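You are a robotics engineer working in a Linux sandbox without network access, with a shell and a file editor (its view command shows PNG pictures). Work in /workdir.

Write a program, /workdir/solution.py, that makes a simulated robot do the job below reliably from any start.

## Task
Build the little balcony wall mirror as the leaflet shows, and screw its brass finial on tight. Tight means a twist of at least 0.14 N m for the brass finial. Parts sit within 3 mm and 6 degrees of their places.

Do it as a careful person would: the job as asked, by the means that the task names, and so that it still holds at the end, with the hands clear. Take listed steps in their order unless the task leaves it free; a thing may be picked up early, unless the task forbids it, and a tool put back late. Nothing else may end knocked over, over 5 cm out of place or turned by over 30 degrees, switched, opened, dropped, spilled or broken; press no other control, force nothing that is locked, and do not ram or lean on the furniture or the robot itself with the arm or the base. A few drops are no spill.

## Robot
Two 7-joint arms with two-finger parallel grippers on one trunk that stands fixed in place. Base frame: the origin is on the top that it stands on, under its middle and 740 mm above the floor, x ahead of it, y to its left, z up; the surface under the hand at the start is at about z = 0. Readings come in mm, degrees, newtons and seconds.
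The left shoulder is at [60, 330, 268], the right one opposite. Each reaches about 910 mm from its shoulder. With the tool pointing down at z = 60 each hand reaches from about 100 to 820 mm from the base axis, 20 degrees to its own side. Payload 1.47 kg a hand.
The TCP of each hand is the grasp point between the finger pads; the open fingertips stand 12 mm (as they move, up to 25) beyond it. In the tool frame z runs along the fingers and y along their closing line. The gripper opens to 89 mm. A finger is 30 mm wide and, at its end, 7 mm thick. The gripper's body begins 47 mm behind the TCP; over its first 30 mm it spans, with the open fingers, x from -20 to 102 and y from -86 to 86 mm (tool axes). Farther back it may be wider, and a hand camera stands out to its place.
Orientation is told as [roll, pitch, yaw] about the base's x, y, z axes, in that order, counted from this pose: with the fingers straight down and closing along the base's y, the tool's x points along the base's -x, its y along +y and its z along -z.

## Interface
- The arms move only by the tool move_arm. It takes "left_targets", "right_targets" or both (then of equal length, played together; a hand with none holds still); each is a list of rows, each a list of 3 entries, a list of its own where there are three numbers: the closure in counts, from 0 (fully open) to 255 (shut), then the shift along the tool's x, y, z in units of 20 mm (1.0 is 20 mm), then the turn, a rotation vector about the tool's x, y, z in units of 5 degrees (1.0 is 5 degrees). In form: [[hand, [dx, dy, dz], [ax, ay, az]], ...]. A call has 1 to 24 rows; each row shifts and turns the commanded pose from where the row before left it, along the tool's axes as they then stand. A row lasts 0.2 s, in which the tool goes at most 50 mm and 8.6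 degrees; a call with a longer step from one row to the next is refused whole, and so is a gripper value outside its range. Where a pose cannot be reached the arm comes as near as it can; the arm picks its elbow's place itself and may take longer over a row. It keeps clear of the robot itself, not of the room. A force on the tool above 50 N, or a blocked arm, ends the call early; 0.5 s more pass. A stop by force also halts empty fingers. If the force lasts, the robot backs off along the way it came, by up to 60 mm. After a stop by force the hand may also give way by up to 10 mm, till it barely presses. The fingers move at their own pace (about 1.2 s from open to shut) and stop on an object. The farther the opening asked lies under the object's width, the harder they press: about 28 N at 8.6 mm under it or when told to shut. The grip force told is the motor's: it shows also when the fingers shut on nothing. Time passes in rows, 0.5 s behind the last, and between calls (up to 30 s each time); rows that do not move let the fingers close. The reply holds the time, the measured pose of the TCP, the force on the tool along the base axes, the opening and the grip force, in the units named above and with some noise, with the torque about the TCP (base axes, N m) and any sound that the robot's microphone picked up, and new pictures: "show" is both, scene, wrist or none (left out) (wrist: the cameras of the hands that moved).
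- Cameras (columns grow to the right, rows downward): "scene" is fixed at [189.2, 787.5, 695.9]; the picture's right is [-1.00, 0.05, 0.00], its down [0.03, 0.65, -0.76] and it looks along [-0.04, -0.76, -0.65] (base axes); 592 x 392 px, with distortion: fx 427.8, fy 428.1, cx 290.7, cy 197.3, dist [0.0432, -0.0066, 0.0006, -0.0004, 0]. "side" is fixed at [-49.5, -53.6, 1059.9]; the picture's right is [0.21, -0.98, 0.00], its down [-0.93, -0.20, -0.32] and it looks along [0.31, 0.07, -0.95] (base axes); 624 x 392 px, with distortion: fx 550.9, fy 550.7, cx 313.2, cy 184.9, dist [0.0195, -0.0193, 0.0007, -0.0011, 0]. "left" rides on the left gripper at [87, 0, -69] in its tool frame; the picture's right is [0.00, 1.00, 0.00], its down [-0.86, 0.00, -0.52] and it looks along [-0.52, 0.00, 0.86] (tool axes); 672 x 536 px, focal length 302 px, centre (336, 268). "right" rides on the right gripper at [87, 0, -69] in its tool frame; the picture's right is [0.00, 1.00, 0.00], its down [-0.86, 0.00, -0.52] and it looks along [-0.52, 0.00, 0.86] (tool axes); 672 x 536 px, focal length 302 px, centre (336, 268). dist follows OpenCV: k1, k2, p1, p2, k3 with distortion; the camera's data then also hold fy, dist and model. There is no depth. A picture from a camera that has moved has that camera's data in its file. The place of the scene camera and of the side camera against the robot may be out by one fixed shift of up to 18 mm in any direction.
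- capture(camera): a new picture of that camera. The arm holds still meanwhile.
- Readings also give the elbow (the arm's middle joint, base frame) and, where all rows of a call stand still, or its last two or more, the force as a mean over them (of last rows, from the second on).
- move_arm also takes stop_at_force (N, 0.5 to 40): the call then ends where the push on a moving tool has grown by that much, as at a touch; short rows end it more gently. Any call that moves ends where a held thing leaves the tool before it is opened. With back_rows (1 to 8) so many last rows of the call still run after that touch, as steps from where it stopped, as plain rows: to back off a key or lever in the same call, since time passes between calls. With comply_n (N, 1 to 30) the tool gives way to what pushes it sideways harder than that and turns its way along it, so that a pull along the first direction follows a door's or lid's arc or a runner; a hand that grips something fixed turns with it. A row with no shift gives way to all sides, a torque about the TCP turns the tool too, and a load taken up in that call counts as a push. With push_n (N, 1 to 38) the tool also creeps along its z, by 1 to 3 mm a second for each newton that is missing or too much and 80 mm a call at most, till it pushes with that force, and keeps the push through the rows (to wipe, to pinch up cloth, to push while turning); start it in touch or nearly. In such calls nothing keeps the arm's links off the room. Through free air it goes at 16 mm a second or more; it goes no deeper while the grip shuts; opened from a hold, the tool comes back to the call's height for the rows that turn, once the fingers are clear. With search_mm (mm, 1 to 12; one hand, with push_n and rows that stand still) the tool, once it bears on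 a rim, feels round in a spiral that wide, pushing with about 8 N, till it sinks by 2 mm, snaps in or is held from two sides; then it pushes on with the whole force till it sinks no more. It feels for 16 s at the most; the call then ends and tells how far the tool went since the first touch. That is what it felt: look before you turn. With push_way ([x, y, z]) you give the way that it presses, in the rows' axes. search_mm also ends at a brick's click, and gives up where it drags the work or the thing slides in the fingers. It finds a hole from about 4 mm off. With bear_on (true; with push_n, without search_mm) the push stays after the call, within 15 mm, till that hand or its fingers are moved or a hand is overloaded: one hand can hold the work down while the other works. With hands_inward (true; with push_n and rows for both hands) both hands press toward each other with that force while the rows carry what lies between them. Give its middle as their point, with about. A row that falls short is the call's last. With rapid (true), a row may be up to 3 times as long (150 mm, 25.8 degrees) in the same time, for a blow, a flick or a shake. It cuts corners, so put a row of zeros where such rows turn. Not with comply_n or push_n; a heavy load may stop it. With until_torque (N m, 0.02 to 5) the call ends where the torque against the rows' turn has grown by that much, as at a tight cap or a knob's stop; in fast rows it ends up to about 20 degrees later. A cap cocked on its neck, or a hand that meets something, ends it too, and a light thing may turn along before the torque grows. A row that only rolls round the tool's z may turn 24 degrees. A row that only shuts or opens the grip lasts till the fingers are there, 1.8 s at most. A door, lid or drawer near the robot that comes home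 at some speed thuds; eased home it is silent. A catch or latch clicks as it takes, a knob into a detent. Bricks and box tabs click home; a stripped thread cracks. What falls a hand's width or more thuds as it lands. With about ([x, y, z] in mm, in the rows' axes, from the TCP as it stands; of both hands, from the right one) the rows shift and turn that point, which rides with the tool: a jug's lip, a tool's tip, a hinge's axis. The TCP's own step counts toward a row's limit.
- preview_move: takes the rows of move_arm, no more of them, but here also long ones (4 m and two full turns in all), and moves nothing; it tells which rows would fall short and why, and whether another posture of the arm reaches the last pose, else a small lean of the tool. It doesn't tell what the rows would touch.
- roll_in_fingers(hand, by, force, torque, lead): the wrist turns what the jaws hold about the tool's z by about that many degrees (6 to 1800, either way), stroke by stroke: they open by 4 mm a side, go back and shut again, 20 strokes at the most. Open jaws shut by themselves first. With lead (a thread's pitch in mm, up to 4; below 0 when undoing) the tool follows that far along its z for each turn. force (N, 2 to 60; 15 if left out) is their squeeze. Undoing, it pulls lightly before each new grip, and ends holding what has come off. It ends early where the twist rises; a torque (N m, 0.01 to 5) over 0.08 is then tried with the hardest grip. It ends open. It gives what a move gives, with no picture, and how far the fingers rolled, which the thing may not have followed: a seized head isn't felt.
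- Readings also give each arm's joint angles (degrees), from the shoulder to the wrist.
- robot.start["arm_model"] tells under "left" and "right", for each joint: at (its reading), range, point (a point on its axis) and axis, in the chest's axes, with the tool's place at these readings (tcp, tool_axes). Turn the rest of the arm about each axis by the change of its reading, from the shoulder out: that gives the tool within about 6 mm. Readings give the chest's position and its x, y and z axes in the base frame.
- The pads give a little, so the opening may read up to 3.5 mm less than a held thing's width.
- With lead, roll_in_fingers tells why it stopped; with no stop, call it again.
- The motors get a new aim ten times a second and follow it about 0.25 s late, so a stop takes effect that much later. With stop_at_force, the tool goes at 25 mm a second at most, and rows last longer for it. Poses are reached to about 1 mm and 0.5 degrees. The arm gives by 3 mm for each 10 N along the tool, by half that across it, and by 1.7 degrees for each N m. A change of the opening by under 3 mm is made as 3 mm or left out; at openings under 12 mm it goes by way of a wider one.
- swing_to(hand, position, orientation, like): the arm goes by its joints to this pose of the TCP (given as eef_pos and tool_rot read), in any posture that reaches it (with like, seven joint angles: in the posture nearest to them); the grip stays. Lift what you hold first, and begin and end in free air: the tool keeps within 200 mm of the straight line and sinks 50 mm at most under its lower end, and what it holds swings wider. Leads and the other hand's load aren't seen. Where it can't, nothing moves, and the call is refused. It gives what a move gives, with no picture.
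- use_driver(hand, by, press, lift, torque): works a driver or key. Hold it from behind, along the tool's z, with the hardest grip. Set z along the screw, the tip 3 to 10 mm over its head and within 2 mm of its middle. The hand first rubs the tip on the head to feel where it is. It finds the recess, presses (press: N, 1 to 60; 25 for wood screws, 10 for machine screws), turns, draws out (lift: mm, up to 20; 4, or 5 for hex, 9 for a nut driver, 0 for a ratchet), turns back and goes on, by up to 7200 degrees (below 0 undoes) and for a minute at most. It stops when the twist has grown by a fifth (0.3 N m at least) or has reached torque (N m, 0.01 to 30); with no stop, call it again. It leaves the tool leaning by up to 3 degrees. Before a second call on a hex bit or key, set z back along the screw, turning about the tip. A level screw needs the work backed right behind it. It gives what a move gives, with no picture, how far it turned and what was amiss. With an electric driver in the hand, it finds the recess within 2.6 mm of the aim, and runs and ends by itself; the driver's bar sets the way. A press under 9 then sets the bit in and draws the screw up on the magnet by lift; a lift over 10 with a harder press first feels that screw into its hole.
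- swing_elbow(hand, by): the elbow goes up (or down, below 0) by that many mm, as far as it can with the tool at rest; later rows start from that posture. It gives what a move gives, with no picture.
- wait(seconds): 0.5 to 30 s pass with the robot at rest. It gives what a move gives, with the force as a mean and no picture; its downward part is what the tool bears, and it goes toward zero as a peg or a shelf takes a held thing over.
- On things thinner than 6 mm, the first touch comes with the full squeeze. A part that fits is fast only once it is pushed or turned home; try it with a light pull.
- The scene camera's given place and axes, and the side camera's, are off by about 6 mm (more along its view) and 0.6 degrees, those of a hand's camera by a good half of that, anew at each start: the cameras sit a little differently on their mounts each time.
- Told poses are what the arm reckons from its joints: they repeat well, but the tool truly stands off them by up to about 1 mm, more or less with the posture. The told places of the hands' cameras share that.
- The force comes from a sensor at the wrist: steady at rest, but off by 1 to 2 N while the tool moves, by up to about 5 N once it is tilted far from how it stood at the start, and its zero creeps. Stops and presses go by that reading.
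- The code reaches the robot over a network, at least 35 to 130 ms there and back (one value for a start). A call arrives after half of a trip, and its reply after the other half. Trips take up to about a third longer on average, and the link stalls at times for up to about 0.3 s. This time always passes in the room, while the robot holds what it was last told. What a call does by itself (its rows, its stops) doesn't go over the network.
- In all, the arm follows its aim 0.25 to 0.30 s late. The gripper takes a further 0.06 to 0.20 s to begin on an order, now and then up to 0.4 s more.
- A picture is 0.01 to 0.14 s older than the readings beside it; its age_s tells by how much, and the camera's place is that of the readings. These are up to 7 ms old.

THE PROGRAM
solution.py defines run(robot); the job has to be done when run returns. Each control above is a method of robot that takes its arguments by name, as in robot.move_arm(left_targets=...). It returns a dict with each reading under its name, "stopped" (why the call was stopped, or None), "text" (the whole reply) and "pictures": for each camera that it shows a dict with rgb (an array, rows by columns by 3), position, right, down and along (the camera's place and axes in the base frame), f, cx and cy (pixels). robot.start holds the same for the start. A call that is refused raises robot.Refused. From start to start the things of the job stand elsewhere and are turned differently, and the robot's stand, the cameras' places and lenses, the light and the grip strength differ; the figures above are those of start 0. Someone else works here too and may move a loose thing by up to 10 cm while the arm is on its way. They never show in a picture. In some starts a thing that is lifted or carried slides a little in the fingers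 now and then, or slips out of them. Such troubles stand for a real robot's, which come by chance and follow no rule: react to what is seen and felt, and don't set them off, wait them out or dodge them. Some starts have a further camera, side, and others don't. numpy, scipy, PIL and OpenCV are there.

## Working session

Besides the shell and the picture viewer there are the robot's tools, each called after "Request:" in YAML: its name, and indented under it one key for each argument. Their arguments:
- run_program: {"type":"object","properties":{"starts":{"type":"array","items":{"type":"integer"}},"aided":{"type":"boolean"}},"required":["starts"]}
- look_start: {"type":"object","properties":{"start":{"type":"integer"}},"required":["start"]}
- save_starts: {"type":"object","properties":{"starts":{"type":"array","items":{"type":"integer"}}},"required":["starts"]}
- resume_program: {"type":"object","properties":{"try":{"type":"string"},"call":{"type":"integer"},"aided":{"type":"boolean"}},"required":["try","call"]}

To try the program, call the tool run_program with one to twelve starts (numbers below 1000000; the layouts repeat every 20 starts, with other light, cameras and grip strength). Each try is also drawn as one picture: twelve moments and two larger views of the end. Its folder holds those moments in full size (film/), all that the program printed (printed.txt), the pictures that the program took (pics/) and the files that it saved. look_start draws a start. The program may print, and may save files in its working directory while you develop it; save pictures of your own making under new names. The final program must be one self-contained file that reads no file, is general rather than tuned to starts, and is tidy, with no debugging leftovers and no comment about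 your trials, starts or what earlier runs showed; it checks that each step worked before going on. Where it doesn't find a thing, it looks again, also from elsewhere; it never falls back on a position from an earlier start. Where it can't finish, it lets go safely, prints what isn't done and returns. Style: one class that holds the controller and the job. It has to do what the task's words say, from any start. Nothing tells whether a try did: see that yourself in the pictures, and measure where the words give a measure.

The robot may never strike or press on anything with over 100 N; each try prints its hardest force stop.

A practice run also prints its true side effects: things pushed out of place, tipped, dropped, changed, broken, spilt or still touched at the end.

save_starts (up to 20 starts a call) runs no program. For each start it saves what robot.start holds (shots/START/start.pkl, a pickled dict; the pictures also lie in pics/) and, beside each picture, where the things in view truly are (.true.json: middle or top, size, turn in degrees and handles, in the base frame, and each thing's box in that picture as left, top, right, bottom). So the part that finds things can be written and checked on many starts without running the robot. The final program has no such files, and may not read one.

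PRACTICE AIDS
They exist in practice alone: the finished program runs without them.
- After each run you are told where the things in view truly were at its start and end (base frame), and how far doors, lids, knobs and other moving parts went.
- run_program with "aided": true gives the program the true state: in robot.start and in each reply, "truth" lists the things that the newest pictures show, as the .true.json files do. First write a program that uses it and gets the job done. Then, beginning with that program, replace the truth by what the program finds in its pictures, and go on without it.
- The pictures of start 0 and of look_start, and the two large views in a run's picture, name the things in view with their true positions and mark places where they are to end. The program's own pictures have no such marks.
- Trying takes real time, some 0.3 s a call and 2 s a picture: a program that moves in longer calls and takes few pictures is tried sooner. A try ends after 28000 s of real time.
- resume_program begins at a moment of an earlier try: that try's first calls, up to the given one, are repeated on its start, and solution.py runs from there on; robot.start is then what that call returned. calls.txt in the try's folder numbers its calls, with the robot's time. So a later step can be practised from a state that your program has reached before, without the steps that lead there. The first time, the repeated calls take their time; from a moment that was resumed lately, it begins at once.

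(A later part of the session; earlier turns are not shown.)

View /workdir/pics/a.png

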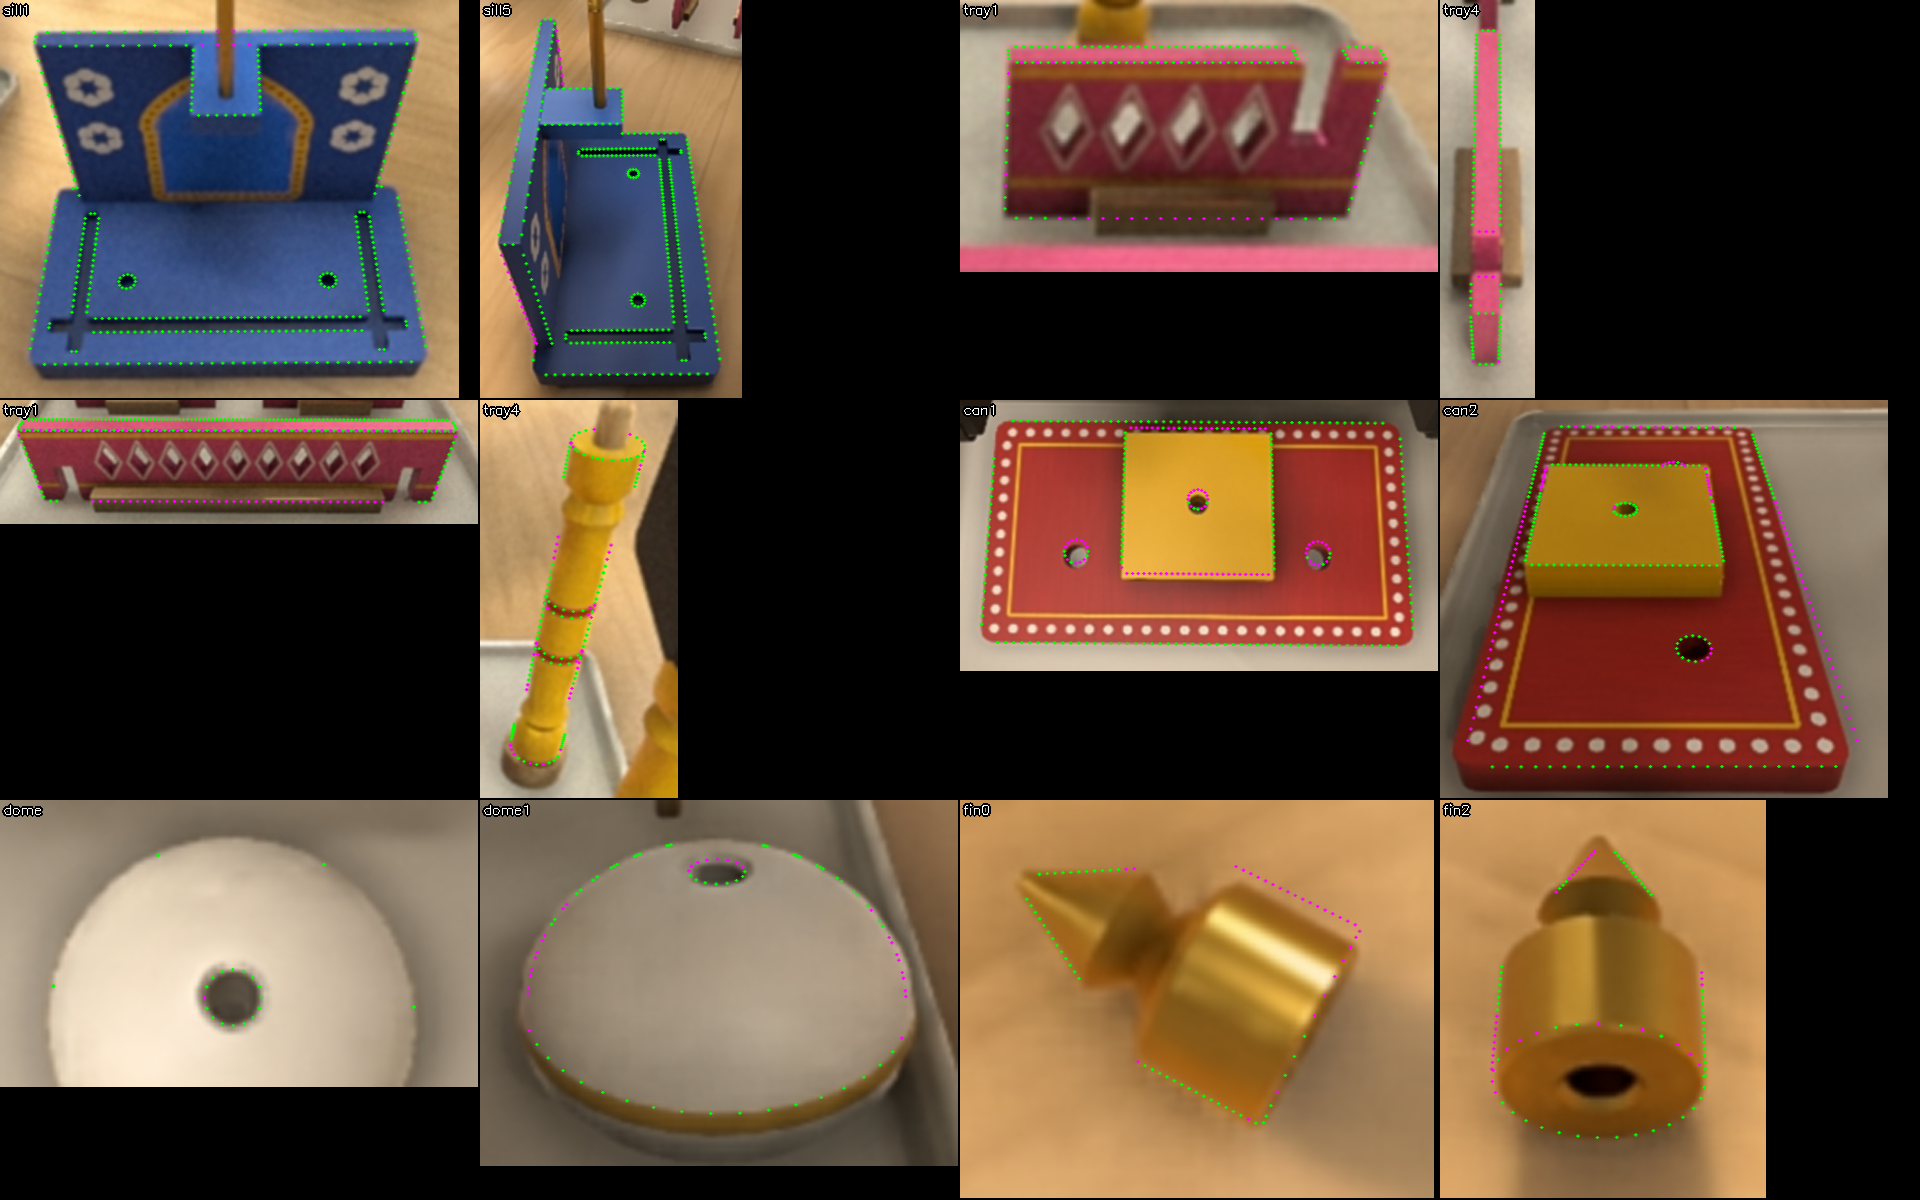

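```bash
cd /workdir && ls -la . src dev runs && cat src/10_geometry.py src/20_shapes.py
```

```text
.:
total 48
drwxr-xr-x  8 agent agent 4096 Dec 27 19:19 .
drwxr-xr-x 22 root  root  4096 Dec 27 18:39 ..
drwxr-xr-x  2 agent agent 4096 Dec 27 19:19 dev
-rw-r--r--  1 agent agent  686 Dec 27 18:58 mont.py
drwxr-xr-x  2 agent agent 4096 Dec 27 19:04 pics
drwxr-xr-x  7 agent agent 4096 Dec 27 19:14 runs
drwxr-xr-x 22 agent agent 4096 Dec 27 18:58 shots
-rw-r--r--  1 agent agent 5293 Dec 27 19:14 solution.py
drwxr-xr-x  2 agent agent 4096 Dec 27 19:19 src
drwxr-xr-x  3 agent agent 4096 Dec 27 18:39 start0
-rw-r--r--  1 agent agent  436 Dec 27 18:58 tab.py

dev:
total 68
drwxr-xr-x 2 agent agent 4096 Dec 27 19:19 .
drwxr-xr-x 8 agent agent 4096 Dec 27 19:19 ..
-rw-r--r-- 1 agent agent 4485 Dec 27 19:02 base.py
-rw-r--r-- 1 agent agent 2096 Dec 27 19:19 lib.py
-rw-r--r-- 1 agent agent  423 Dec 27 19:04 m.py
-rw-r--r-- 1 agent agent 6281 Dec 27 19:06 meas.py
-rw-r--r-- 1 agent agent 1312 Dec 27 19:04 ortho.py
-rw-r--r-- 1 agent agent 1522 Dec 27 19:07 p0.pkl
-rw-r--r-- 1 agent agent  611 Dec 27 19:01 t1.py
-rw-r--r-- 1 agent agent  421 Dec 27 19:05 t2.py
-rw-r--r-- 1 agent agent 1063 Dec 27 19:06 t3.py
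-rw-r--r-- 1 agent agent 1089 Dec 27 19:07 t4.py
-rw-r--r-- 1 agent agent  495 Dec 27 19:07 t5.py
-rw-r--r-- 1 agent agent  701 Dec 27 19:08 t6.py
-rw-r--r-- 1 agent agent 1290 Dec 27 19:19 t7.py

runs:
total 28
drwxr-xr-x 7 agent agent 4096 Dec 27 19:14 .
drwxr-xr-x 8 agent agent 4096 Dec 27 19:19 ..
drwxr-xr-x 4 agent agent 4096 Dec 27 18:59 002_start0
drwxr-xr-x 4 agent agent 4096 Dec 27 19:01 003_start0
drwxr-xr-x 4 agent agent 4096 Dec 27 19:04 004_start0
drwxr-xr-x 4 agent agent 4096 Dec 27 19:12 005_start0
drwxr-xr-x 4 agent agent 4096 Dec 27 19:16 006_start0

src:
total 32
drwxr-xr-x 2 agent agent  4096 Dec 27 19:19 .
drwxr-xr-x 8 agent agent  4096 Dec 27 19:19 ..
-rw-r--r-- 1 agent agent  2187 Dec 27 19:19 10_geometry.py
-rw-r--r-- 1 agent agent 10641 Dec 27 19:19 20_shapes.py
-rw-r--r-- 1 agent agent  6930 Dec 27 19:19 30_vision.py
"""Builds the balcony wall mirror: short railings, long railing, pillars, canopy, dome, finial.

Lengths are in mm and angles in degrees. A pose is a 4 x 4 matrix in the base frame.
Every thing is found by fitting its shape to the pictures of the hand cameras.
"""
import itertools
from types import SimpleNamespace as Record

import cv2
import numpy as np
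from scipy.optimize import least_squares
from scipy.spatial.transform import Rotation

inverse = np.linalg.inv
norm = np.linalg.norm
UP = np.array([0.0, 0.0, 1.0])


# ---------------------------------------------------------------- poses

def frame(place=(0, 0, 0), roll=0.0, pitch=0.0, yaw=0.0):
    pose = np.eye(4)
    pose[:3, :3] = Rotation.from_euler("xyz", [roll, pitch, yaw], degrees=True).as_matrix()
    pose[:3, 3] = place
    return pose


def twist(vector):
    """The pose given by a shift and a rotation vector."""
    pose = np.eye(4)
    pose[:3, :3] = cv2.Rodrigues(np.radians(np.asarray(vector[3:], float)))[0]
    pose[:3, 3] = vector[:3]
    return pose


def untwist(pose):
    return np.r_[pose[:3, 3], Rotation.from_matrix(pose[:3, :3]).as_rotvec(degrees=True)]


def shifted(pose, shift):
    """The pose moved along the base's axes."""
    pose = pose.copy()
    pose[:3, 3] += shift
    return pose


def between(start, goal, share):
    pose = start @ twist(untwist(inverse(start) @ goal) * [0, 0, 0, share, share, share])
    return shifted(pose, share * (goal[:3, 3] - start[:3, 3]))


def apart(one, other):
    """Distance and angle between two poses."""
    step = untwist(inverse(one) @ other)
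    return norm(step[:3]), norm(step[3:])


def carry(pose, points):
    return np.asarray(points, float) @ pose[:3, :3].T + pose[:3, 3]


def bearing(vector):
    return np.degrees(np.arctan2(vector[1], vector[0]))


def wrapped(angle):
    return (angle + 180) % 360 - 180


def tilt_of(pose):
    return np.degrees(np.arccos(np.clip(pose[2, 2], -1, 1)))


FINGERS_DOWN = np.diag([-1.0, 1.0, -1.0, 1.0])


def tool_pose(place, heading, lean=0.0):
    """The hand camera looks toward the heading; a lean above 0 raises the camera's side."""
    return frame(place, 0, lean, heading) @ FINGERS_DOWN


# ---------------------------------------------------------------- shapes

BLUE, PINK, RED, YELLOW, BRASS, WHITE = range(6)


def solid(x, y, z, rounding=0.0):
    """A box by its three spans (a lone number is a span about 0), its upright corners rounded."""
    spans = np.array([(-s, s) if np.isscalar(s) else sorted(s) for s in (x, y, z)], float)
    return Record(low=spans[:, 0], high=spans[:, 1], rounding=rounding)


def rod(radius, z, x=0.0, y=0.0):
    return solid((x - radius, x + radius), (y - radius, y + radius), z, radius)


def edge(start, end, normal, colour, hollow=False, spacing=3.0):
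    """Samples of a sharp edge, as rows of point, direction, face normal, colour and kind.

    Seen from outside, the face lies to the left of the edge. Beyond a hollow edge it is darker.
    """
    start, end = np.array(start, float), np.array(end, float)
    length = norm(end - start)
    count = max(2, round(length / spacing))
    return [np.r_[start + (end - start) * (i + 0.5) / count, (end - start) / length, normal, colour, hollow]
            for i in range(count)]


def rectangle(x, y, z, colour, inset=1.0, spacing=3.0):
    """The four edges of a level face, short of its corners."""
    (x0, x1), (y0, y1) = x, y
    sides = [((x0 + inset, y0), (x1 - inset, y0)), ((x1, y0 + inset), (x1, y1 - inset)),
             ((x1 - inset, y1), (x0 + inset, y1)), ((x0, y1 - inset), (x0, y0 + inset))]
    return [row for a, b in sides for row in edge((*a, z), (*b, z), UP, colour, spacing=spacing)]


def circle(radius, z, colour, face, x=0.0, y=0.0, count=16):
    """A round edge of a "top" or "bottom" face, of a "hole", or of the wall "above" or "below" it."""
    rows = []
    for angle in np.linspace(0, 2 * np.pi, count, endpoint=False):
        out = np.array([np.cos(angle), np.sin(angle), 0])
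        normal, way = {"top": (UP, 1), "hole": (UP, -1), "bottom": (-UP, -1),
                       "above": (out, 1), "below": (out, -1)}[face]
        rows.append(np.r_[(x, y, z) + radius * out, way * np.cross(UP, out), normal, colour, face == "hole"])
    return rows


def flank(profile, colour, spacing=2.0):
    """Samples of a turned surface, as rows of radius, height, radial and axial normal and colour."""
    rows = []
    for a, b in zip(np.array(profile, float), np.array(profile[1:], float)):
        length = norm(b - a)
        count = max(1, round(length / spacing))
        rows += [np.r_[a + (b - a) * (i + 0.5) / count, (b - a)[::-1] * (1, -1) / length, colour]
                 for i in range(count)]
    return rows


def surface(solids, spacing):
    """Points all over the solids."""
    clouds = []
    for box in solids:
        grids = [np.linspace(a, b, int((b - a) / spacing) + 2) for a, b in zip(box.low, box.high)]
        points = np.stack(np.meshgrid(*grids), -1).reshape(-1, 3)
        points = points[((points == box.low) | (points == box.high)).any(1)]
        core = np.clip(points[:, :2], box.low[:2] + box.rounding, box.high[:2] - box.rounding)
        out = points[:, :2] - core
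        points[:, :2] = core + out * np.minimum(1, box.rounding / (norm(out, axis=1, keepdims=True) + 1e-9))
        clouds.append(points)
    return np.vstack(clouds)


def shape(colour, solids, edges, flanks=(), hull=None, period=360):
    """Solids block sight and motion; the hull spans what shows the colour; the look repeats by period."""
    return Record(colour=colour, solids=solids, edges=np.array(edges), flanks=np.array(flanks).reshape(-1, 5),
                  hull=surface(solids, 4.0 if len(flanks) else 200.0) if hull is None else hull,
                  points=surface(solids, 8.0), period=period)


def turned(profile):
    angles = np.linspace(0, 2 * np.pi, 16, endpoint=False)
    return np.array([(r * np.cos(a), r * np.sin(a), z) for r, z in profile for a in angles])


def sill_shape():
    """The origin is under the base's middle; the wall stands on the side of +y."""
    rows = rectangle((-85, 85), (-47, 47), 18, BLUE, inset=5, spacing=4.5)
    rows += rectangle((-72, 72), (37.2, 45), 118, BLUE, spacing=6)
    rows += edge((-12, 36, 118), (-12, 2, 118), UP, BLUE) + edge((12, 2, 118), (12, 36, 118), UP, BLUE)
    rows += edge((-11, 1.1, 118), (11, 1.1, 118), UP, BLUE)
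    for s in (-1, 1):
        low, high = (22, 114)[::s]
        rows += edge((s * 72, 37.2, low), (s * 72, 37.2, high), (0, -1, 0), BLUE, spacing=6)
        rows += edge((s * 72, 45, low), (s * 72, 45, high), (s, 0, 0), BLUE, spacing=6)
        rows += edge((-s * 60, -29 + s * 3.35, 18), (s * 60, -29 + s * 3.35, 18), UP, BLUE, True)
        rows += edge((s * 78.4, -29 + s * 2, 18), (s * 78.4, -29 - s * 2, 18), UP, BLUE, True)
        rows += circle(3.8, 18, BLUE, "hole", s * 46, -7, 12)
        for x in (-66, 66):
            front, back = (30, -24)[::s]
            rows += edge((x + s * 3.3, front, 18), (x + s * 3.3, back, 18), UP, BLUE, True)
            rows += edge((x - s * 2, -5 + s * 36.3, 18), (x + s * 2, -5 + s * 36.3, 18), UP, BLUE, True)
    body = [solid(85, 47, (0, 18), 4), solid(72, (37.2, 45), (18, 118)), solid(12, (1.1, 37.2), (108, 118))]
    return shape(BLUE, body + [rod(3, (118, 176), 0, 11)], rows, hull=surface(body, 200.0))


def railing_shape(half, tops, feet, period):
    """The origin is under the middle; tops and feet are the stretches along x that the notches leave."""
    rows = []
    for span in tops:
        rows += rectangle(span, (-3, 3), 38, PINK, inset=0.8, spacing=1.5)
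    for s in (-1, 1):
        for a, b in feet:
            a, b = (b - 1, a + 1)[::s]
            rows += edge((a, s * 3, 0), (b, s * 3, 0), (0, s, 0), PINK)
        for a, b in tops:
            a, b = (a + 1, b - 1)[::s]
            rows += edge((a, s * 3, 38), (b, s * 3, 38), (0, s, 0), PINK)
        rows += edge((s * half, -2.2 * s, 0), (s * half, 2.2 * s, 0), (s, 0, 0), PINK, spacing=1.5)
        for side in (-1, 1):
            low, high = (1, 37)[::s * side]
            rows += edge((s * half, side * 3, low), (s * half, side * 3, high), (s, 0, 0), PINK)
            rows += edge((s * half, side * 3, high), (s * half, side * 3, low), (0, side, 0), PINK)
    return shape(PINK, [solid(half, 3, (0, 38))], rows, period=period)


def pillar_shape():
    """The origin is at the end of the lower tenon."""
    flanks = flank([(8.5, 10), (8.5, 18)], YELLOW, 1.0) + flank([(8.5, 100), (8.5, 108)], YELLOW, 1.0)
    flanks += flank([(6.8, 32), (6.8, 86)], YELLOW)
    rows = circle(8.5, 9, YELLOW, "above", count=24) + circle(8.5, 109, YELLOW, "top", count=24)
    rows += circle(8.5, 109, YELLOW, "below") + circle(8.5, 9, YELLOW, "bottom")
    for z in (51, 67):
        rows += circle(6.8, z - 1.1, YELLOW, "below") + circle(6.8, z + 1.1, YELLOW, "above")
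    solids = [rod(3.5, (0, 118)), rod(6.8, (9, 109)), rod(8.5, (9, 19)), rod(8.5, (99, 109))]
    return shape(YELLOW, solids, rows, flanks, turned([(8.5, 9), (8.5, 109)]), period=0)


def canopy_shape():
    """The origin is under the stud's hole; the pillars' holes lie on the side of -y."""
    rows = rectangle((-80, 80), (-52, 34), 10, RED, inset=5) + rectangle((-27, 27), (-27, 27), 22, YELLOW, spacing=2)
    rows += circle(3.6, 22, YELLOW, "hole")
    for s in (-1, 1):
        rows += [np.r_[row[:10], 0] for row in circle(4.5, 10, RED, "hole", s * 46, -18)]
    plate = solid(80, (-52, 34), (0, 10), 4)
    return shape(RED, [plate, solid(27, 27, (10, 22))], rows, hull=surface([plate], 200.0))


def dome_shape():
    """The origin is under the hole."""
    angles = np.radians(np.arange(5, 76, 5))
    profile = list(zip(25 * np.cos(angles), 8 + 20.3 * np.sin(angles)))
    rows = circle(3.5, 27, WHITE, "hole") + circle(25.3, 9, WHITE, "above", count=48)
    solids = [rod(25.5, (4, 14)), rod(18, (0, 22)), rod(8, (0, 26))]
    return shape(WHITE, solids, rows, flank(profile, WHITE, 0.8), turned(profile + [(18, 0)]), period=0)


def finial_shape():
    """The origin is under the hole."""
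    profile = [(10.5, 0.6), (10.5, 14), (3.6, 17.3), (6.5, 21.5), (0.6, 32)]
    flanks = flank(profile[:2], BRASS, 0.8) + flank([(6.2, 22), (1.2, 31)], BRASS, 0.8)
    rows = circle(10.4, 0.3, BRASS, "above", count=32) + circle(10.4, 0.3, BRASS, "bottom", count=32)
    rows += circle(10.4, 14.3, BRASS, "top", count=32)
    solids = [rod(10.5, (0, 14.3)), rod(4.5, (14, 26)), rod(1, (26, 32))]
    return shape(BRASS, solids, rows, flanks, turned(profile), period=0)


SHAPES = {
    "sill": sill_shape(),
    "short railing": railing_shape(36, [(-36, -28.8), (-19.2, 36)], [(-36, 36)], 360),
    "long railing": railing_shape(78, [(-78, 78)], [(-78, -71), (-61, 61), (71, 78)], 180),
    "pillar": pillar_shape(),
    "canopy": canopy_shape(),
    "dome": dome_shape(),
    "finial": finial_shape(),
}


def fingertip(gap):
    """How far the fingertips stand beyond the TCP."""
    return np.sqrt(55.0 ** 2 - (gap / 2 - 8.9) ** 2) - 30.0


def gripper_solids(gap):
    """Fingers, links and the front of the body, then the rest of the hand, in the tool's frame."""
    tip, half = fingertip(gap), gap / 2
    solids = [solid(24, 51, (-80, -47), 8)]
    for s in (-1, 1):
        solids += [solid(15, (s * half, s * (half + 7)), (tip - 39, tip)),
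                   solid(12, (s * (half + 7), s * (half + 13.5)), (tip - 39, tip - 9)),
                   solid(14, (s * (half + 2), s * (half + 18)), (-48, tip - 39)),
                   solid(8, (s * (half + 18), s * (54 + 0.38 * gap)), (-50 - 0.42 * gap, tip - 49))]
    rest = [solid(31, 51, (-120, -80), 12), solid(38, 48, (-165, -120), 25), rod(43, (-290, -165)),
            solid((-58, -30), 16, (-123, -80)), solid((72, 111), 15, (-100, -61)), solid((30, 75), 6, (-128, -90))]
    return solids, rest


def distance(points, box):
    """From each point to the solid; below 0 inside it."""
    out = np.maximum(box.low - points, points - box.high)
    flat = out[:, :2] + box.rounding
    side = norm(np.maximum(flat, 0), axis=1) + np.minimum(flat.max(1), 0) - box.rounding
    both = np.stack([side, out[:, 2]], 1)
    return norm(np.maximum(both, 0), axis=1) + np.minimum(both.max(1), 0)


def hidden(eye, points, solids, margin):
    """Which points the solids, grown by the margin, hide from the eye."""
    rays = eye - points
    rays[np.abs(rays) < 1e-9] = 1e-9
    blocked = np.zeros(len(points), bool)
    for box in solids:
        grow = margin - np.array([0.3, 0.3, 0]) * box.rounding * (margin < 0)
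        a, b = (box.low - grow - points) / rays, (box.high + grow - points) / rays
        enter, leave = np.minimum(a, b).max(1), np.maximum(a, b).min(1)
        blocked |= (leave > np.maximum(enter, 0)) & (enter < 1)
    return blocked
```

```bash
cd /workdir && cat src/30_vision.py dev/lib.py dev/t7.py
```

```text
# ---------------------------------------------------------------- pictures

def ramp(value, low, high):
    return np.clip((value - low) / (high - low), 0, 1)


def likeness(rgb):
    """How much each pixel is like each of the colours, from 0 to 1, along a new last axis."""
    logs = np.log(np.maximum(rgb, 0) + 6)
    warm, deep = logs[..., 0] - logs[..., 1], logs[..., 1] - logs[..., 2]
    return np.stack([
        ramp(-warm - deep, 0.1, 0.4),
        ramp(warm, 0.35, 0.55) * ramp(-deep, -0.1, 0.05),
        ramp(warm, 0.55, 0.8) * ramp(-deep, -0.6, -0.4),
        ramp(deep, 0.7, 0.95) * ramp(-warm, -0.85, -0.65),
        ramp(deep, 0.6, 0.85) * ramp(-warm, -1.0, -0.8),
        ramp(-np.abs(warm + deep - 0.12), -0.45, -0.3) * ramp(logs[..., 1], 3.8, 4.2),
    ], -1)


def project(view, points):
    local = carry(inverse(view.camera), points)
    return local[:, :2] / np.maximum(local[:, 2:], 1.0) * view.focal + view.centre


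def ground(view, pixel, height):
    """The point at that height which the pixel shows."""
    ray = view.camera[:3, :3] @ np.r_[(np.asarray(pixel) - view.centre) / view.focal, 1]
    return view.camera[:3, 3] + ray * (height - view.camera[2, 3]) / min(ray[2], -0.05)


def contour(model, eye):
    """The edge points that face the eye, their outward normals across the line of sight, colours, kinds."""
    points, along, normals = model.edges[:, 0:3], model.edges[:, 3:6], model.edges[:, 6:9]
    sight = eye - points
    sight /= norm(sight, axis=1, keepdims=True)
    across = np.cross(along, sight)
    facing = ((normals * sight).sum(1) > 0.1) & (norm(across, axis=1) > 0.2)
    rows = [np.c_[points, across, model.edges[:, 9:]][facing]]
    radius, height, radial, axial, colour = model.flanks.T
    cosine = (radius - axial * (eye[2] - height) / radial) / max(norm(eye[:2]), 1e-6)
    for side in (-1, 1):
        angle = np.arctan2(eye[1], eye[0]) + side * np.arccos(np.clip(cosine, -1, 1))
        out = np.c_[np.cos(angle), np.sin(angle)]
        rows.append(np.c_[out * radius[:, None], height, out * radial[:, None], axial, colour,
                          0 * colour][np.abs(cosine) < 1])
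    rows = np.vstack(rows)
    return rows[~hidden(eye, rows[:, :3], model.solids, -0.3)]


def visible_contour(view, model, pose, blockers):
    """The contour in the base frame, without what lies outside the picture or behind the blockers."""
    rows = contour(model, carry(inverse(pose), view.camera[:3, 3]))
    rows[:, :3], rows[:, 3:6] = carry(pose, rows[:, :3]), rows[:, 3:6] @ pose[:3, :3].T
    pixels = project(view, rows[:, :3])
    keep = ((pixels > 3) & (pixels < np.array(view.image.shape[1::-1]) - (4, 38))).all(1)
    for place, solids in blockers:
        back = inverse(place)
        keep &= ~hidden(carry(back, view.camera[:3, 3]), carry(back, rows[:, :3]), solids, 1.0)
    return rows[keep], keep.mean() if len(keep) else 0.0


def find_edges(view, pixels, normals, colours, hollow, reach):
    """Along each normal: the offset in pixels of the likeliest edge, and how clear it is (0 to 1)."""
    width = int(np.clip(round(reach * 0.8), 3, 8))
    steps = np.arange(-2 * reach - width - 1, 2 * reach + width + 1.1) / 2
    lines = 0
    for aside in (-0.8, 0.8):
        spots = (pixels[:, None] + steps[None, :, None] * normals[:, None]
                 + aside * (normals[:, ::-1] * (-1, 1))[:, None]).astype(np.float32)
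        lines = lines + cv2.remap(view.image, spots[..., 0], spots[..., 1], cv2.INTER_CUBIC,
                                  borderMode=cv2.BORDER_REPLICATE) / 2
    every = np.arange(len(pixels))
    inner = np.arange(width + 1, len(steps) - width - 1)
    slope = np.pad(norm(lines[:, 2:] - lines[:, :-2], axis=2), ((0, 0), (1, 1)))

    def sides(values):
        return (sum(values[:, inner - k] for k in range(2, width + 1)) / (width - 1),
                sum(values[:, inner + k] for k in range(2, width + 1)) / (width - 1))

    own, beyond = sides(likeness(lines)[every, :, colours.astype(int)])
    light, light_beyond = sides(lines.mean(2) + 15)
    sharp = ramp(slope[:, inner] / (light + light_beyond), 0.01, 0.06)
    score = np.where(hollow[:, None] > 0, ramp(1 - light_beyond / light, 0.02, 0.3) * (0.3 + 0.7 * own),
                     np.maximum(own - beyond, 0.55 * own)) * sharp
    score *= (slope[:, inner] >= slope[:, inner - 1]) & (slope[:, inner] > slope[:, inner + 1])
    strength = slope[:, inner] / (slope[:, inner].max(1, keepdims=True) + 1e-6)
    best = (score * (0.6 + 0.4 * strength) * np.exp(-0.5 * (steps[inner] / (0.8 * reach)) ** 2)).argmax(1)
    before, peak, after = (slope[every, inner[best] + k] for k in (-1, 0, 1))
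    fine = np.clip(0.25 * (before - after) / np.minimum(before - 2 * peak + after, -1e-6), -0.25, 0.25)
    return steps[inner[best]] + fine, score[every, best]


def fit(view, model, guess, pivot, spread, blockers=(), reaches=(8, 5, 3, 2, 2)):
    """Draws the model onto the picture's edges.

    The pose may differ from the guess by about the spread: three shifts and three turns, in the pivot's frame.
    The result tells the pose, the share of its contour in sight, and the share of that which matches.
    """
    change, local = np.zeros(6), inverse(pivot) @ guess
    to_camera = inverse(view.camera) @ pivot
    result = Record(pose=guess, seen=0.0, match=0.0, change=change)
    for reach in reaches:
        pose = pivot @ twist(change) @ local
        rows, seen = visible_contour(view, model, pose, blockers)
        if len(rows) < 12:
            return Record(pose=guess, seen=0.0, match=0.0, change=0 * change)
        pixels = project(view, rows[:, :3])
        normals = (rows[:, 3:6] @ view.camera[:3, :3])[:, :2]
        normals /= norm(normals, axis=1, keepdims=True)
        offsets, scores = find_edges(view, pixels, normals, rows[:, 6], rows[:, 7], reach)
        planes = np.c_[normals, -(((pixels - view.centre) * normals).sum(1) + offsets) / view.focal]
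        fixed = carry(local @ inverse(pose), rows[:, :3])
        for _ in range(4):
            points = carry(twist(change), fixed)
            in_camera = carry(to_camera, points)
            scale = view.focal / in_camera[:, 2]
            misses = (planes * in_camera).sum(1) * scale
            pushes = planes @ to_camera[:3, :3] * scale[:, None]
            slopes = np.c_[pushes, np.radians(np.cross(points - change[:3], pushes))]
            weights = ramp(scores, 0.1, 0.5) / (1 + (misses / (0.2 * reach)) ** 2) / (0.3 * reach) ** 2
            firmness = 1 / np.square(spread)
            change = change - np.linalg.solve(slopes.T @ (slopes * weights[:, None]) + np.diag(firmness),
                                              slopes.T @ (weights * misses) + firmness * change)
        good = ramp(scores, 0.1, 0.3) * ramp(-np.abs(misses), -1.2, -0.6)
        result = Record(pose=pivot @ twist(change) @ local, seen=seen, match=good.mean(), change=change)
    return result


import glob,pickle
for f in sorted(glob.glob('/workdir/src/[123]*.py')): exec(compile(open(f).read(),f,'exec'))
np.set_printoptions(precision=2,suppress=True,linewidth=170)
def told_camera(pic):
    T=np.eye(4); U,_,V=np.linalg.svd(np.array([pic['right'],pic['down'],pic['along']]).T); T[:3,:3]=U@V; T[:3,3]=pic['position']; return T
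def mkview(d,h,c=np.zeros(6)):
    pic=d['pic']; r=d['read']
    tool=frame(r[h+'_eef_pos'],*r[h+'_tool_rot'])@FINGERS_DOWN
    return Record(image=cv2.GaussianBlur(pic['rgb'].astype(np.float32),(0,0),0.6),camera=told_camera(pic)@twist(c),focal=pic['f'],centre=np.array([pic['cx'],pic['cy']]),tool=tool,gap=r[h+'_finger_gap'])
def overlay(view,items,size=(480,400),label='',pad=14,full=False):
    # items: (model,pose,blockers)
    allp=[];dots=[]
    for m,p,b in items:
        rows,_=visible_contour(view,m,p,b)
        if len(rows)==0: continue
        uv=project(view,rows[:,:3]); n=(rows[:,3:6]@view.camera[:3,:3])[:,:2]; n/=norm(n,axis=1,keepdims=True)
        off,sc=find_edges(view,uv,n,rows[:,6],rows[:,7],2)
        allp.append(uv); dots+=list(zip(uv,(sc>0.2)&(np.abs(off)<0.9)))
    H,W=view.image.shape[:2]
    if allp and not full:
        uv=np.vstack(allp); lo=np.maximum(uv.min(0)-pad,0).astype(int); hi=np.minimum(uv.max(0)+pad,[W,H]).astype(int)
    else: lo=np.array([0,0]);hi=np.array([W,H])
    S=min(size[0]/(hi[0]-lo[0]),size[1]/(hi[1]-lo[1]))*0.995
    im=cv2.resize(np.clip(view.image[lo[1]:hi[1],lo[0]:hi[0],::-1],0,255).astype(np.uint8),None,fx=S,fy=S,interpolation=cv2.INTER_CUBIC)
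    for q,g in dots: cv2.circle(im,tuple((((q-lo+0.5)*S-0.5)*16).astype(int).tolist()),16,(0,255,0) if g else (255,0,255),-1,cv2.LINE_AA,4)
    o=np.zeros((size[1],size[0],3),np.uint8); o[:im.shape[0],:im.shape[1]]=im[::-1,::-1]
    cv2.putText(o,label,(3,14),0,0.45,(0,0,0),3); cv2.putText(o,label,(3,14),0,0.45,(255,255,255),1); return o
def sheet(ims,cols,name='a'):
    ims=list(ims)
    while len(ims)%cols: ims.append(ims[0]*0)
    cv2.imwrite('/workdir/pics/'+name+'.png',np.vstack([np.hstack(ims[i:i+cols]) for i in range(0,len(ims),cols)]))
exec(open('/workdir/dev/lib.py').read())
import time
p=pickle.load(open('/workdir/dev/p0.pkl','rb'))
C={h:np.array([p[h[0]+str(k)] for k in range(6)]) for h in ('left','right')}
ims=[]
def T(run,n,h,kind,guess):
    d=pickle.load(open(f'/workdir/runs/{run}/{n}.pkl','rb')); v=mkview(d,h,C[h]); b=[(v.tool,gripper_solids(v.gap)[0])]
    t=time.time(); r=fit(v,SHAPES[kind],guess,frame(guess[:3,3]),[10,10,1,.5,.5,10],b)
    print(n,kind,r.change,round(r.seen,2),round(r.match,2),round(time.time()-t,3)); ims.append(overlay(v,[(SHAPES[kind],r.pose,b)],label=n))
R='004_start0'
T(R,'sill1','left','sill',frame((303,4,0),yaw=111)); T(R,'sill5','right','sill',frame((306,7,0),yaw=108))
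T(R,'tray1','left','short railing',frame((266,381,5),yaw=-91));T(R,'tray4','left','short railing',frame((266,381,5),yaw=-91))
T(R,'tray1','left','long railing',frame((325,332,5),yaw=-91))
T(R,'tray4','left','pillar',frame((211,295,7)))
T('003_start0','can1','right','canopy',frame((365,-262,5),yaw=-91))
T(R,'can2','right','canopy',frame((365,-262,5),yaw=-91))
T('003_start0','dome','right','dome',frame((247,-237,5)));T(R,'dome1','right','dome',frame((247,-237,5)))
F=frame((101,-181,10.5),yaw=-151)@frame(pitch=90)@frame((0,0,-16))
T(R,'fin0','right','finial',F);T(R,'fin2','right','finial',F)
sheet(ims,4)
```

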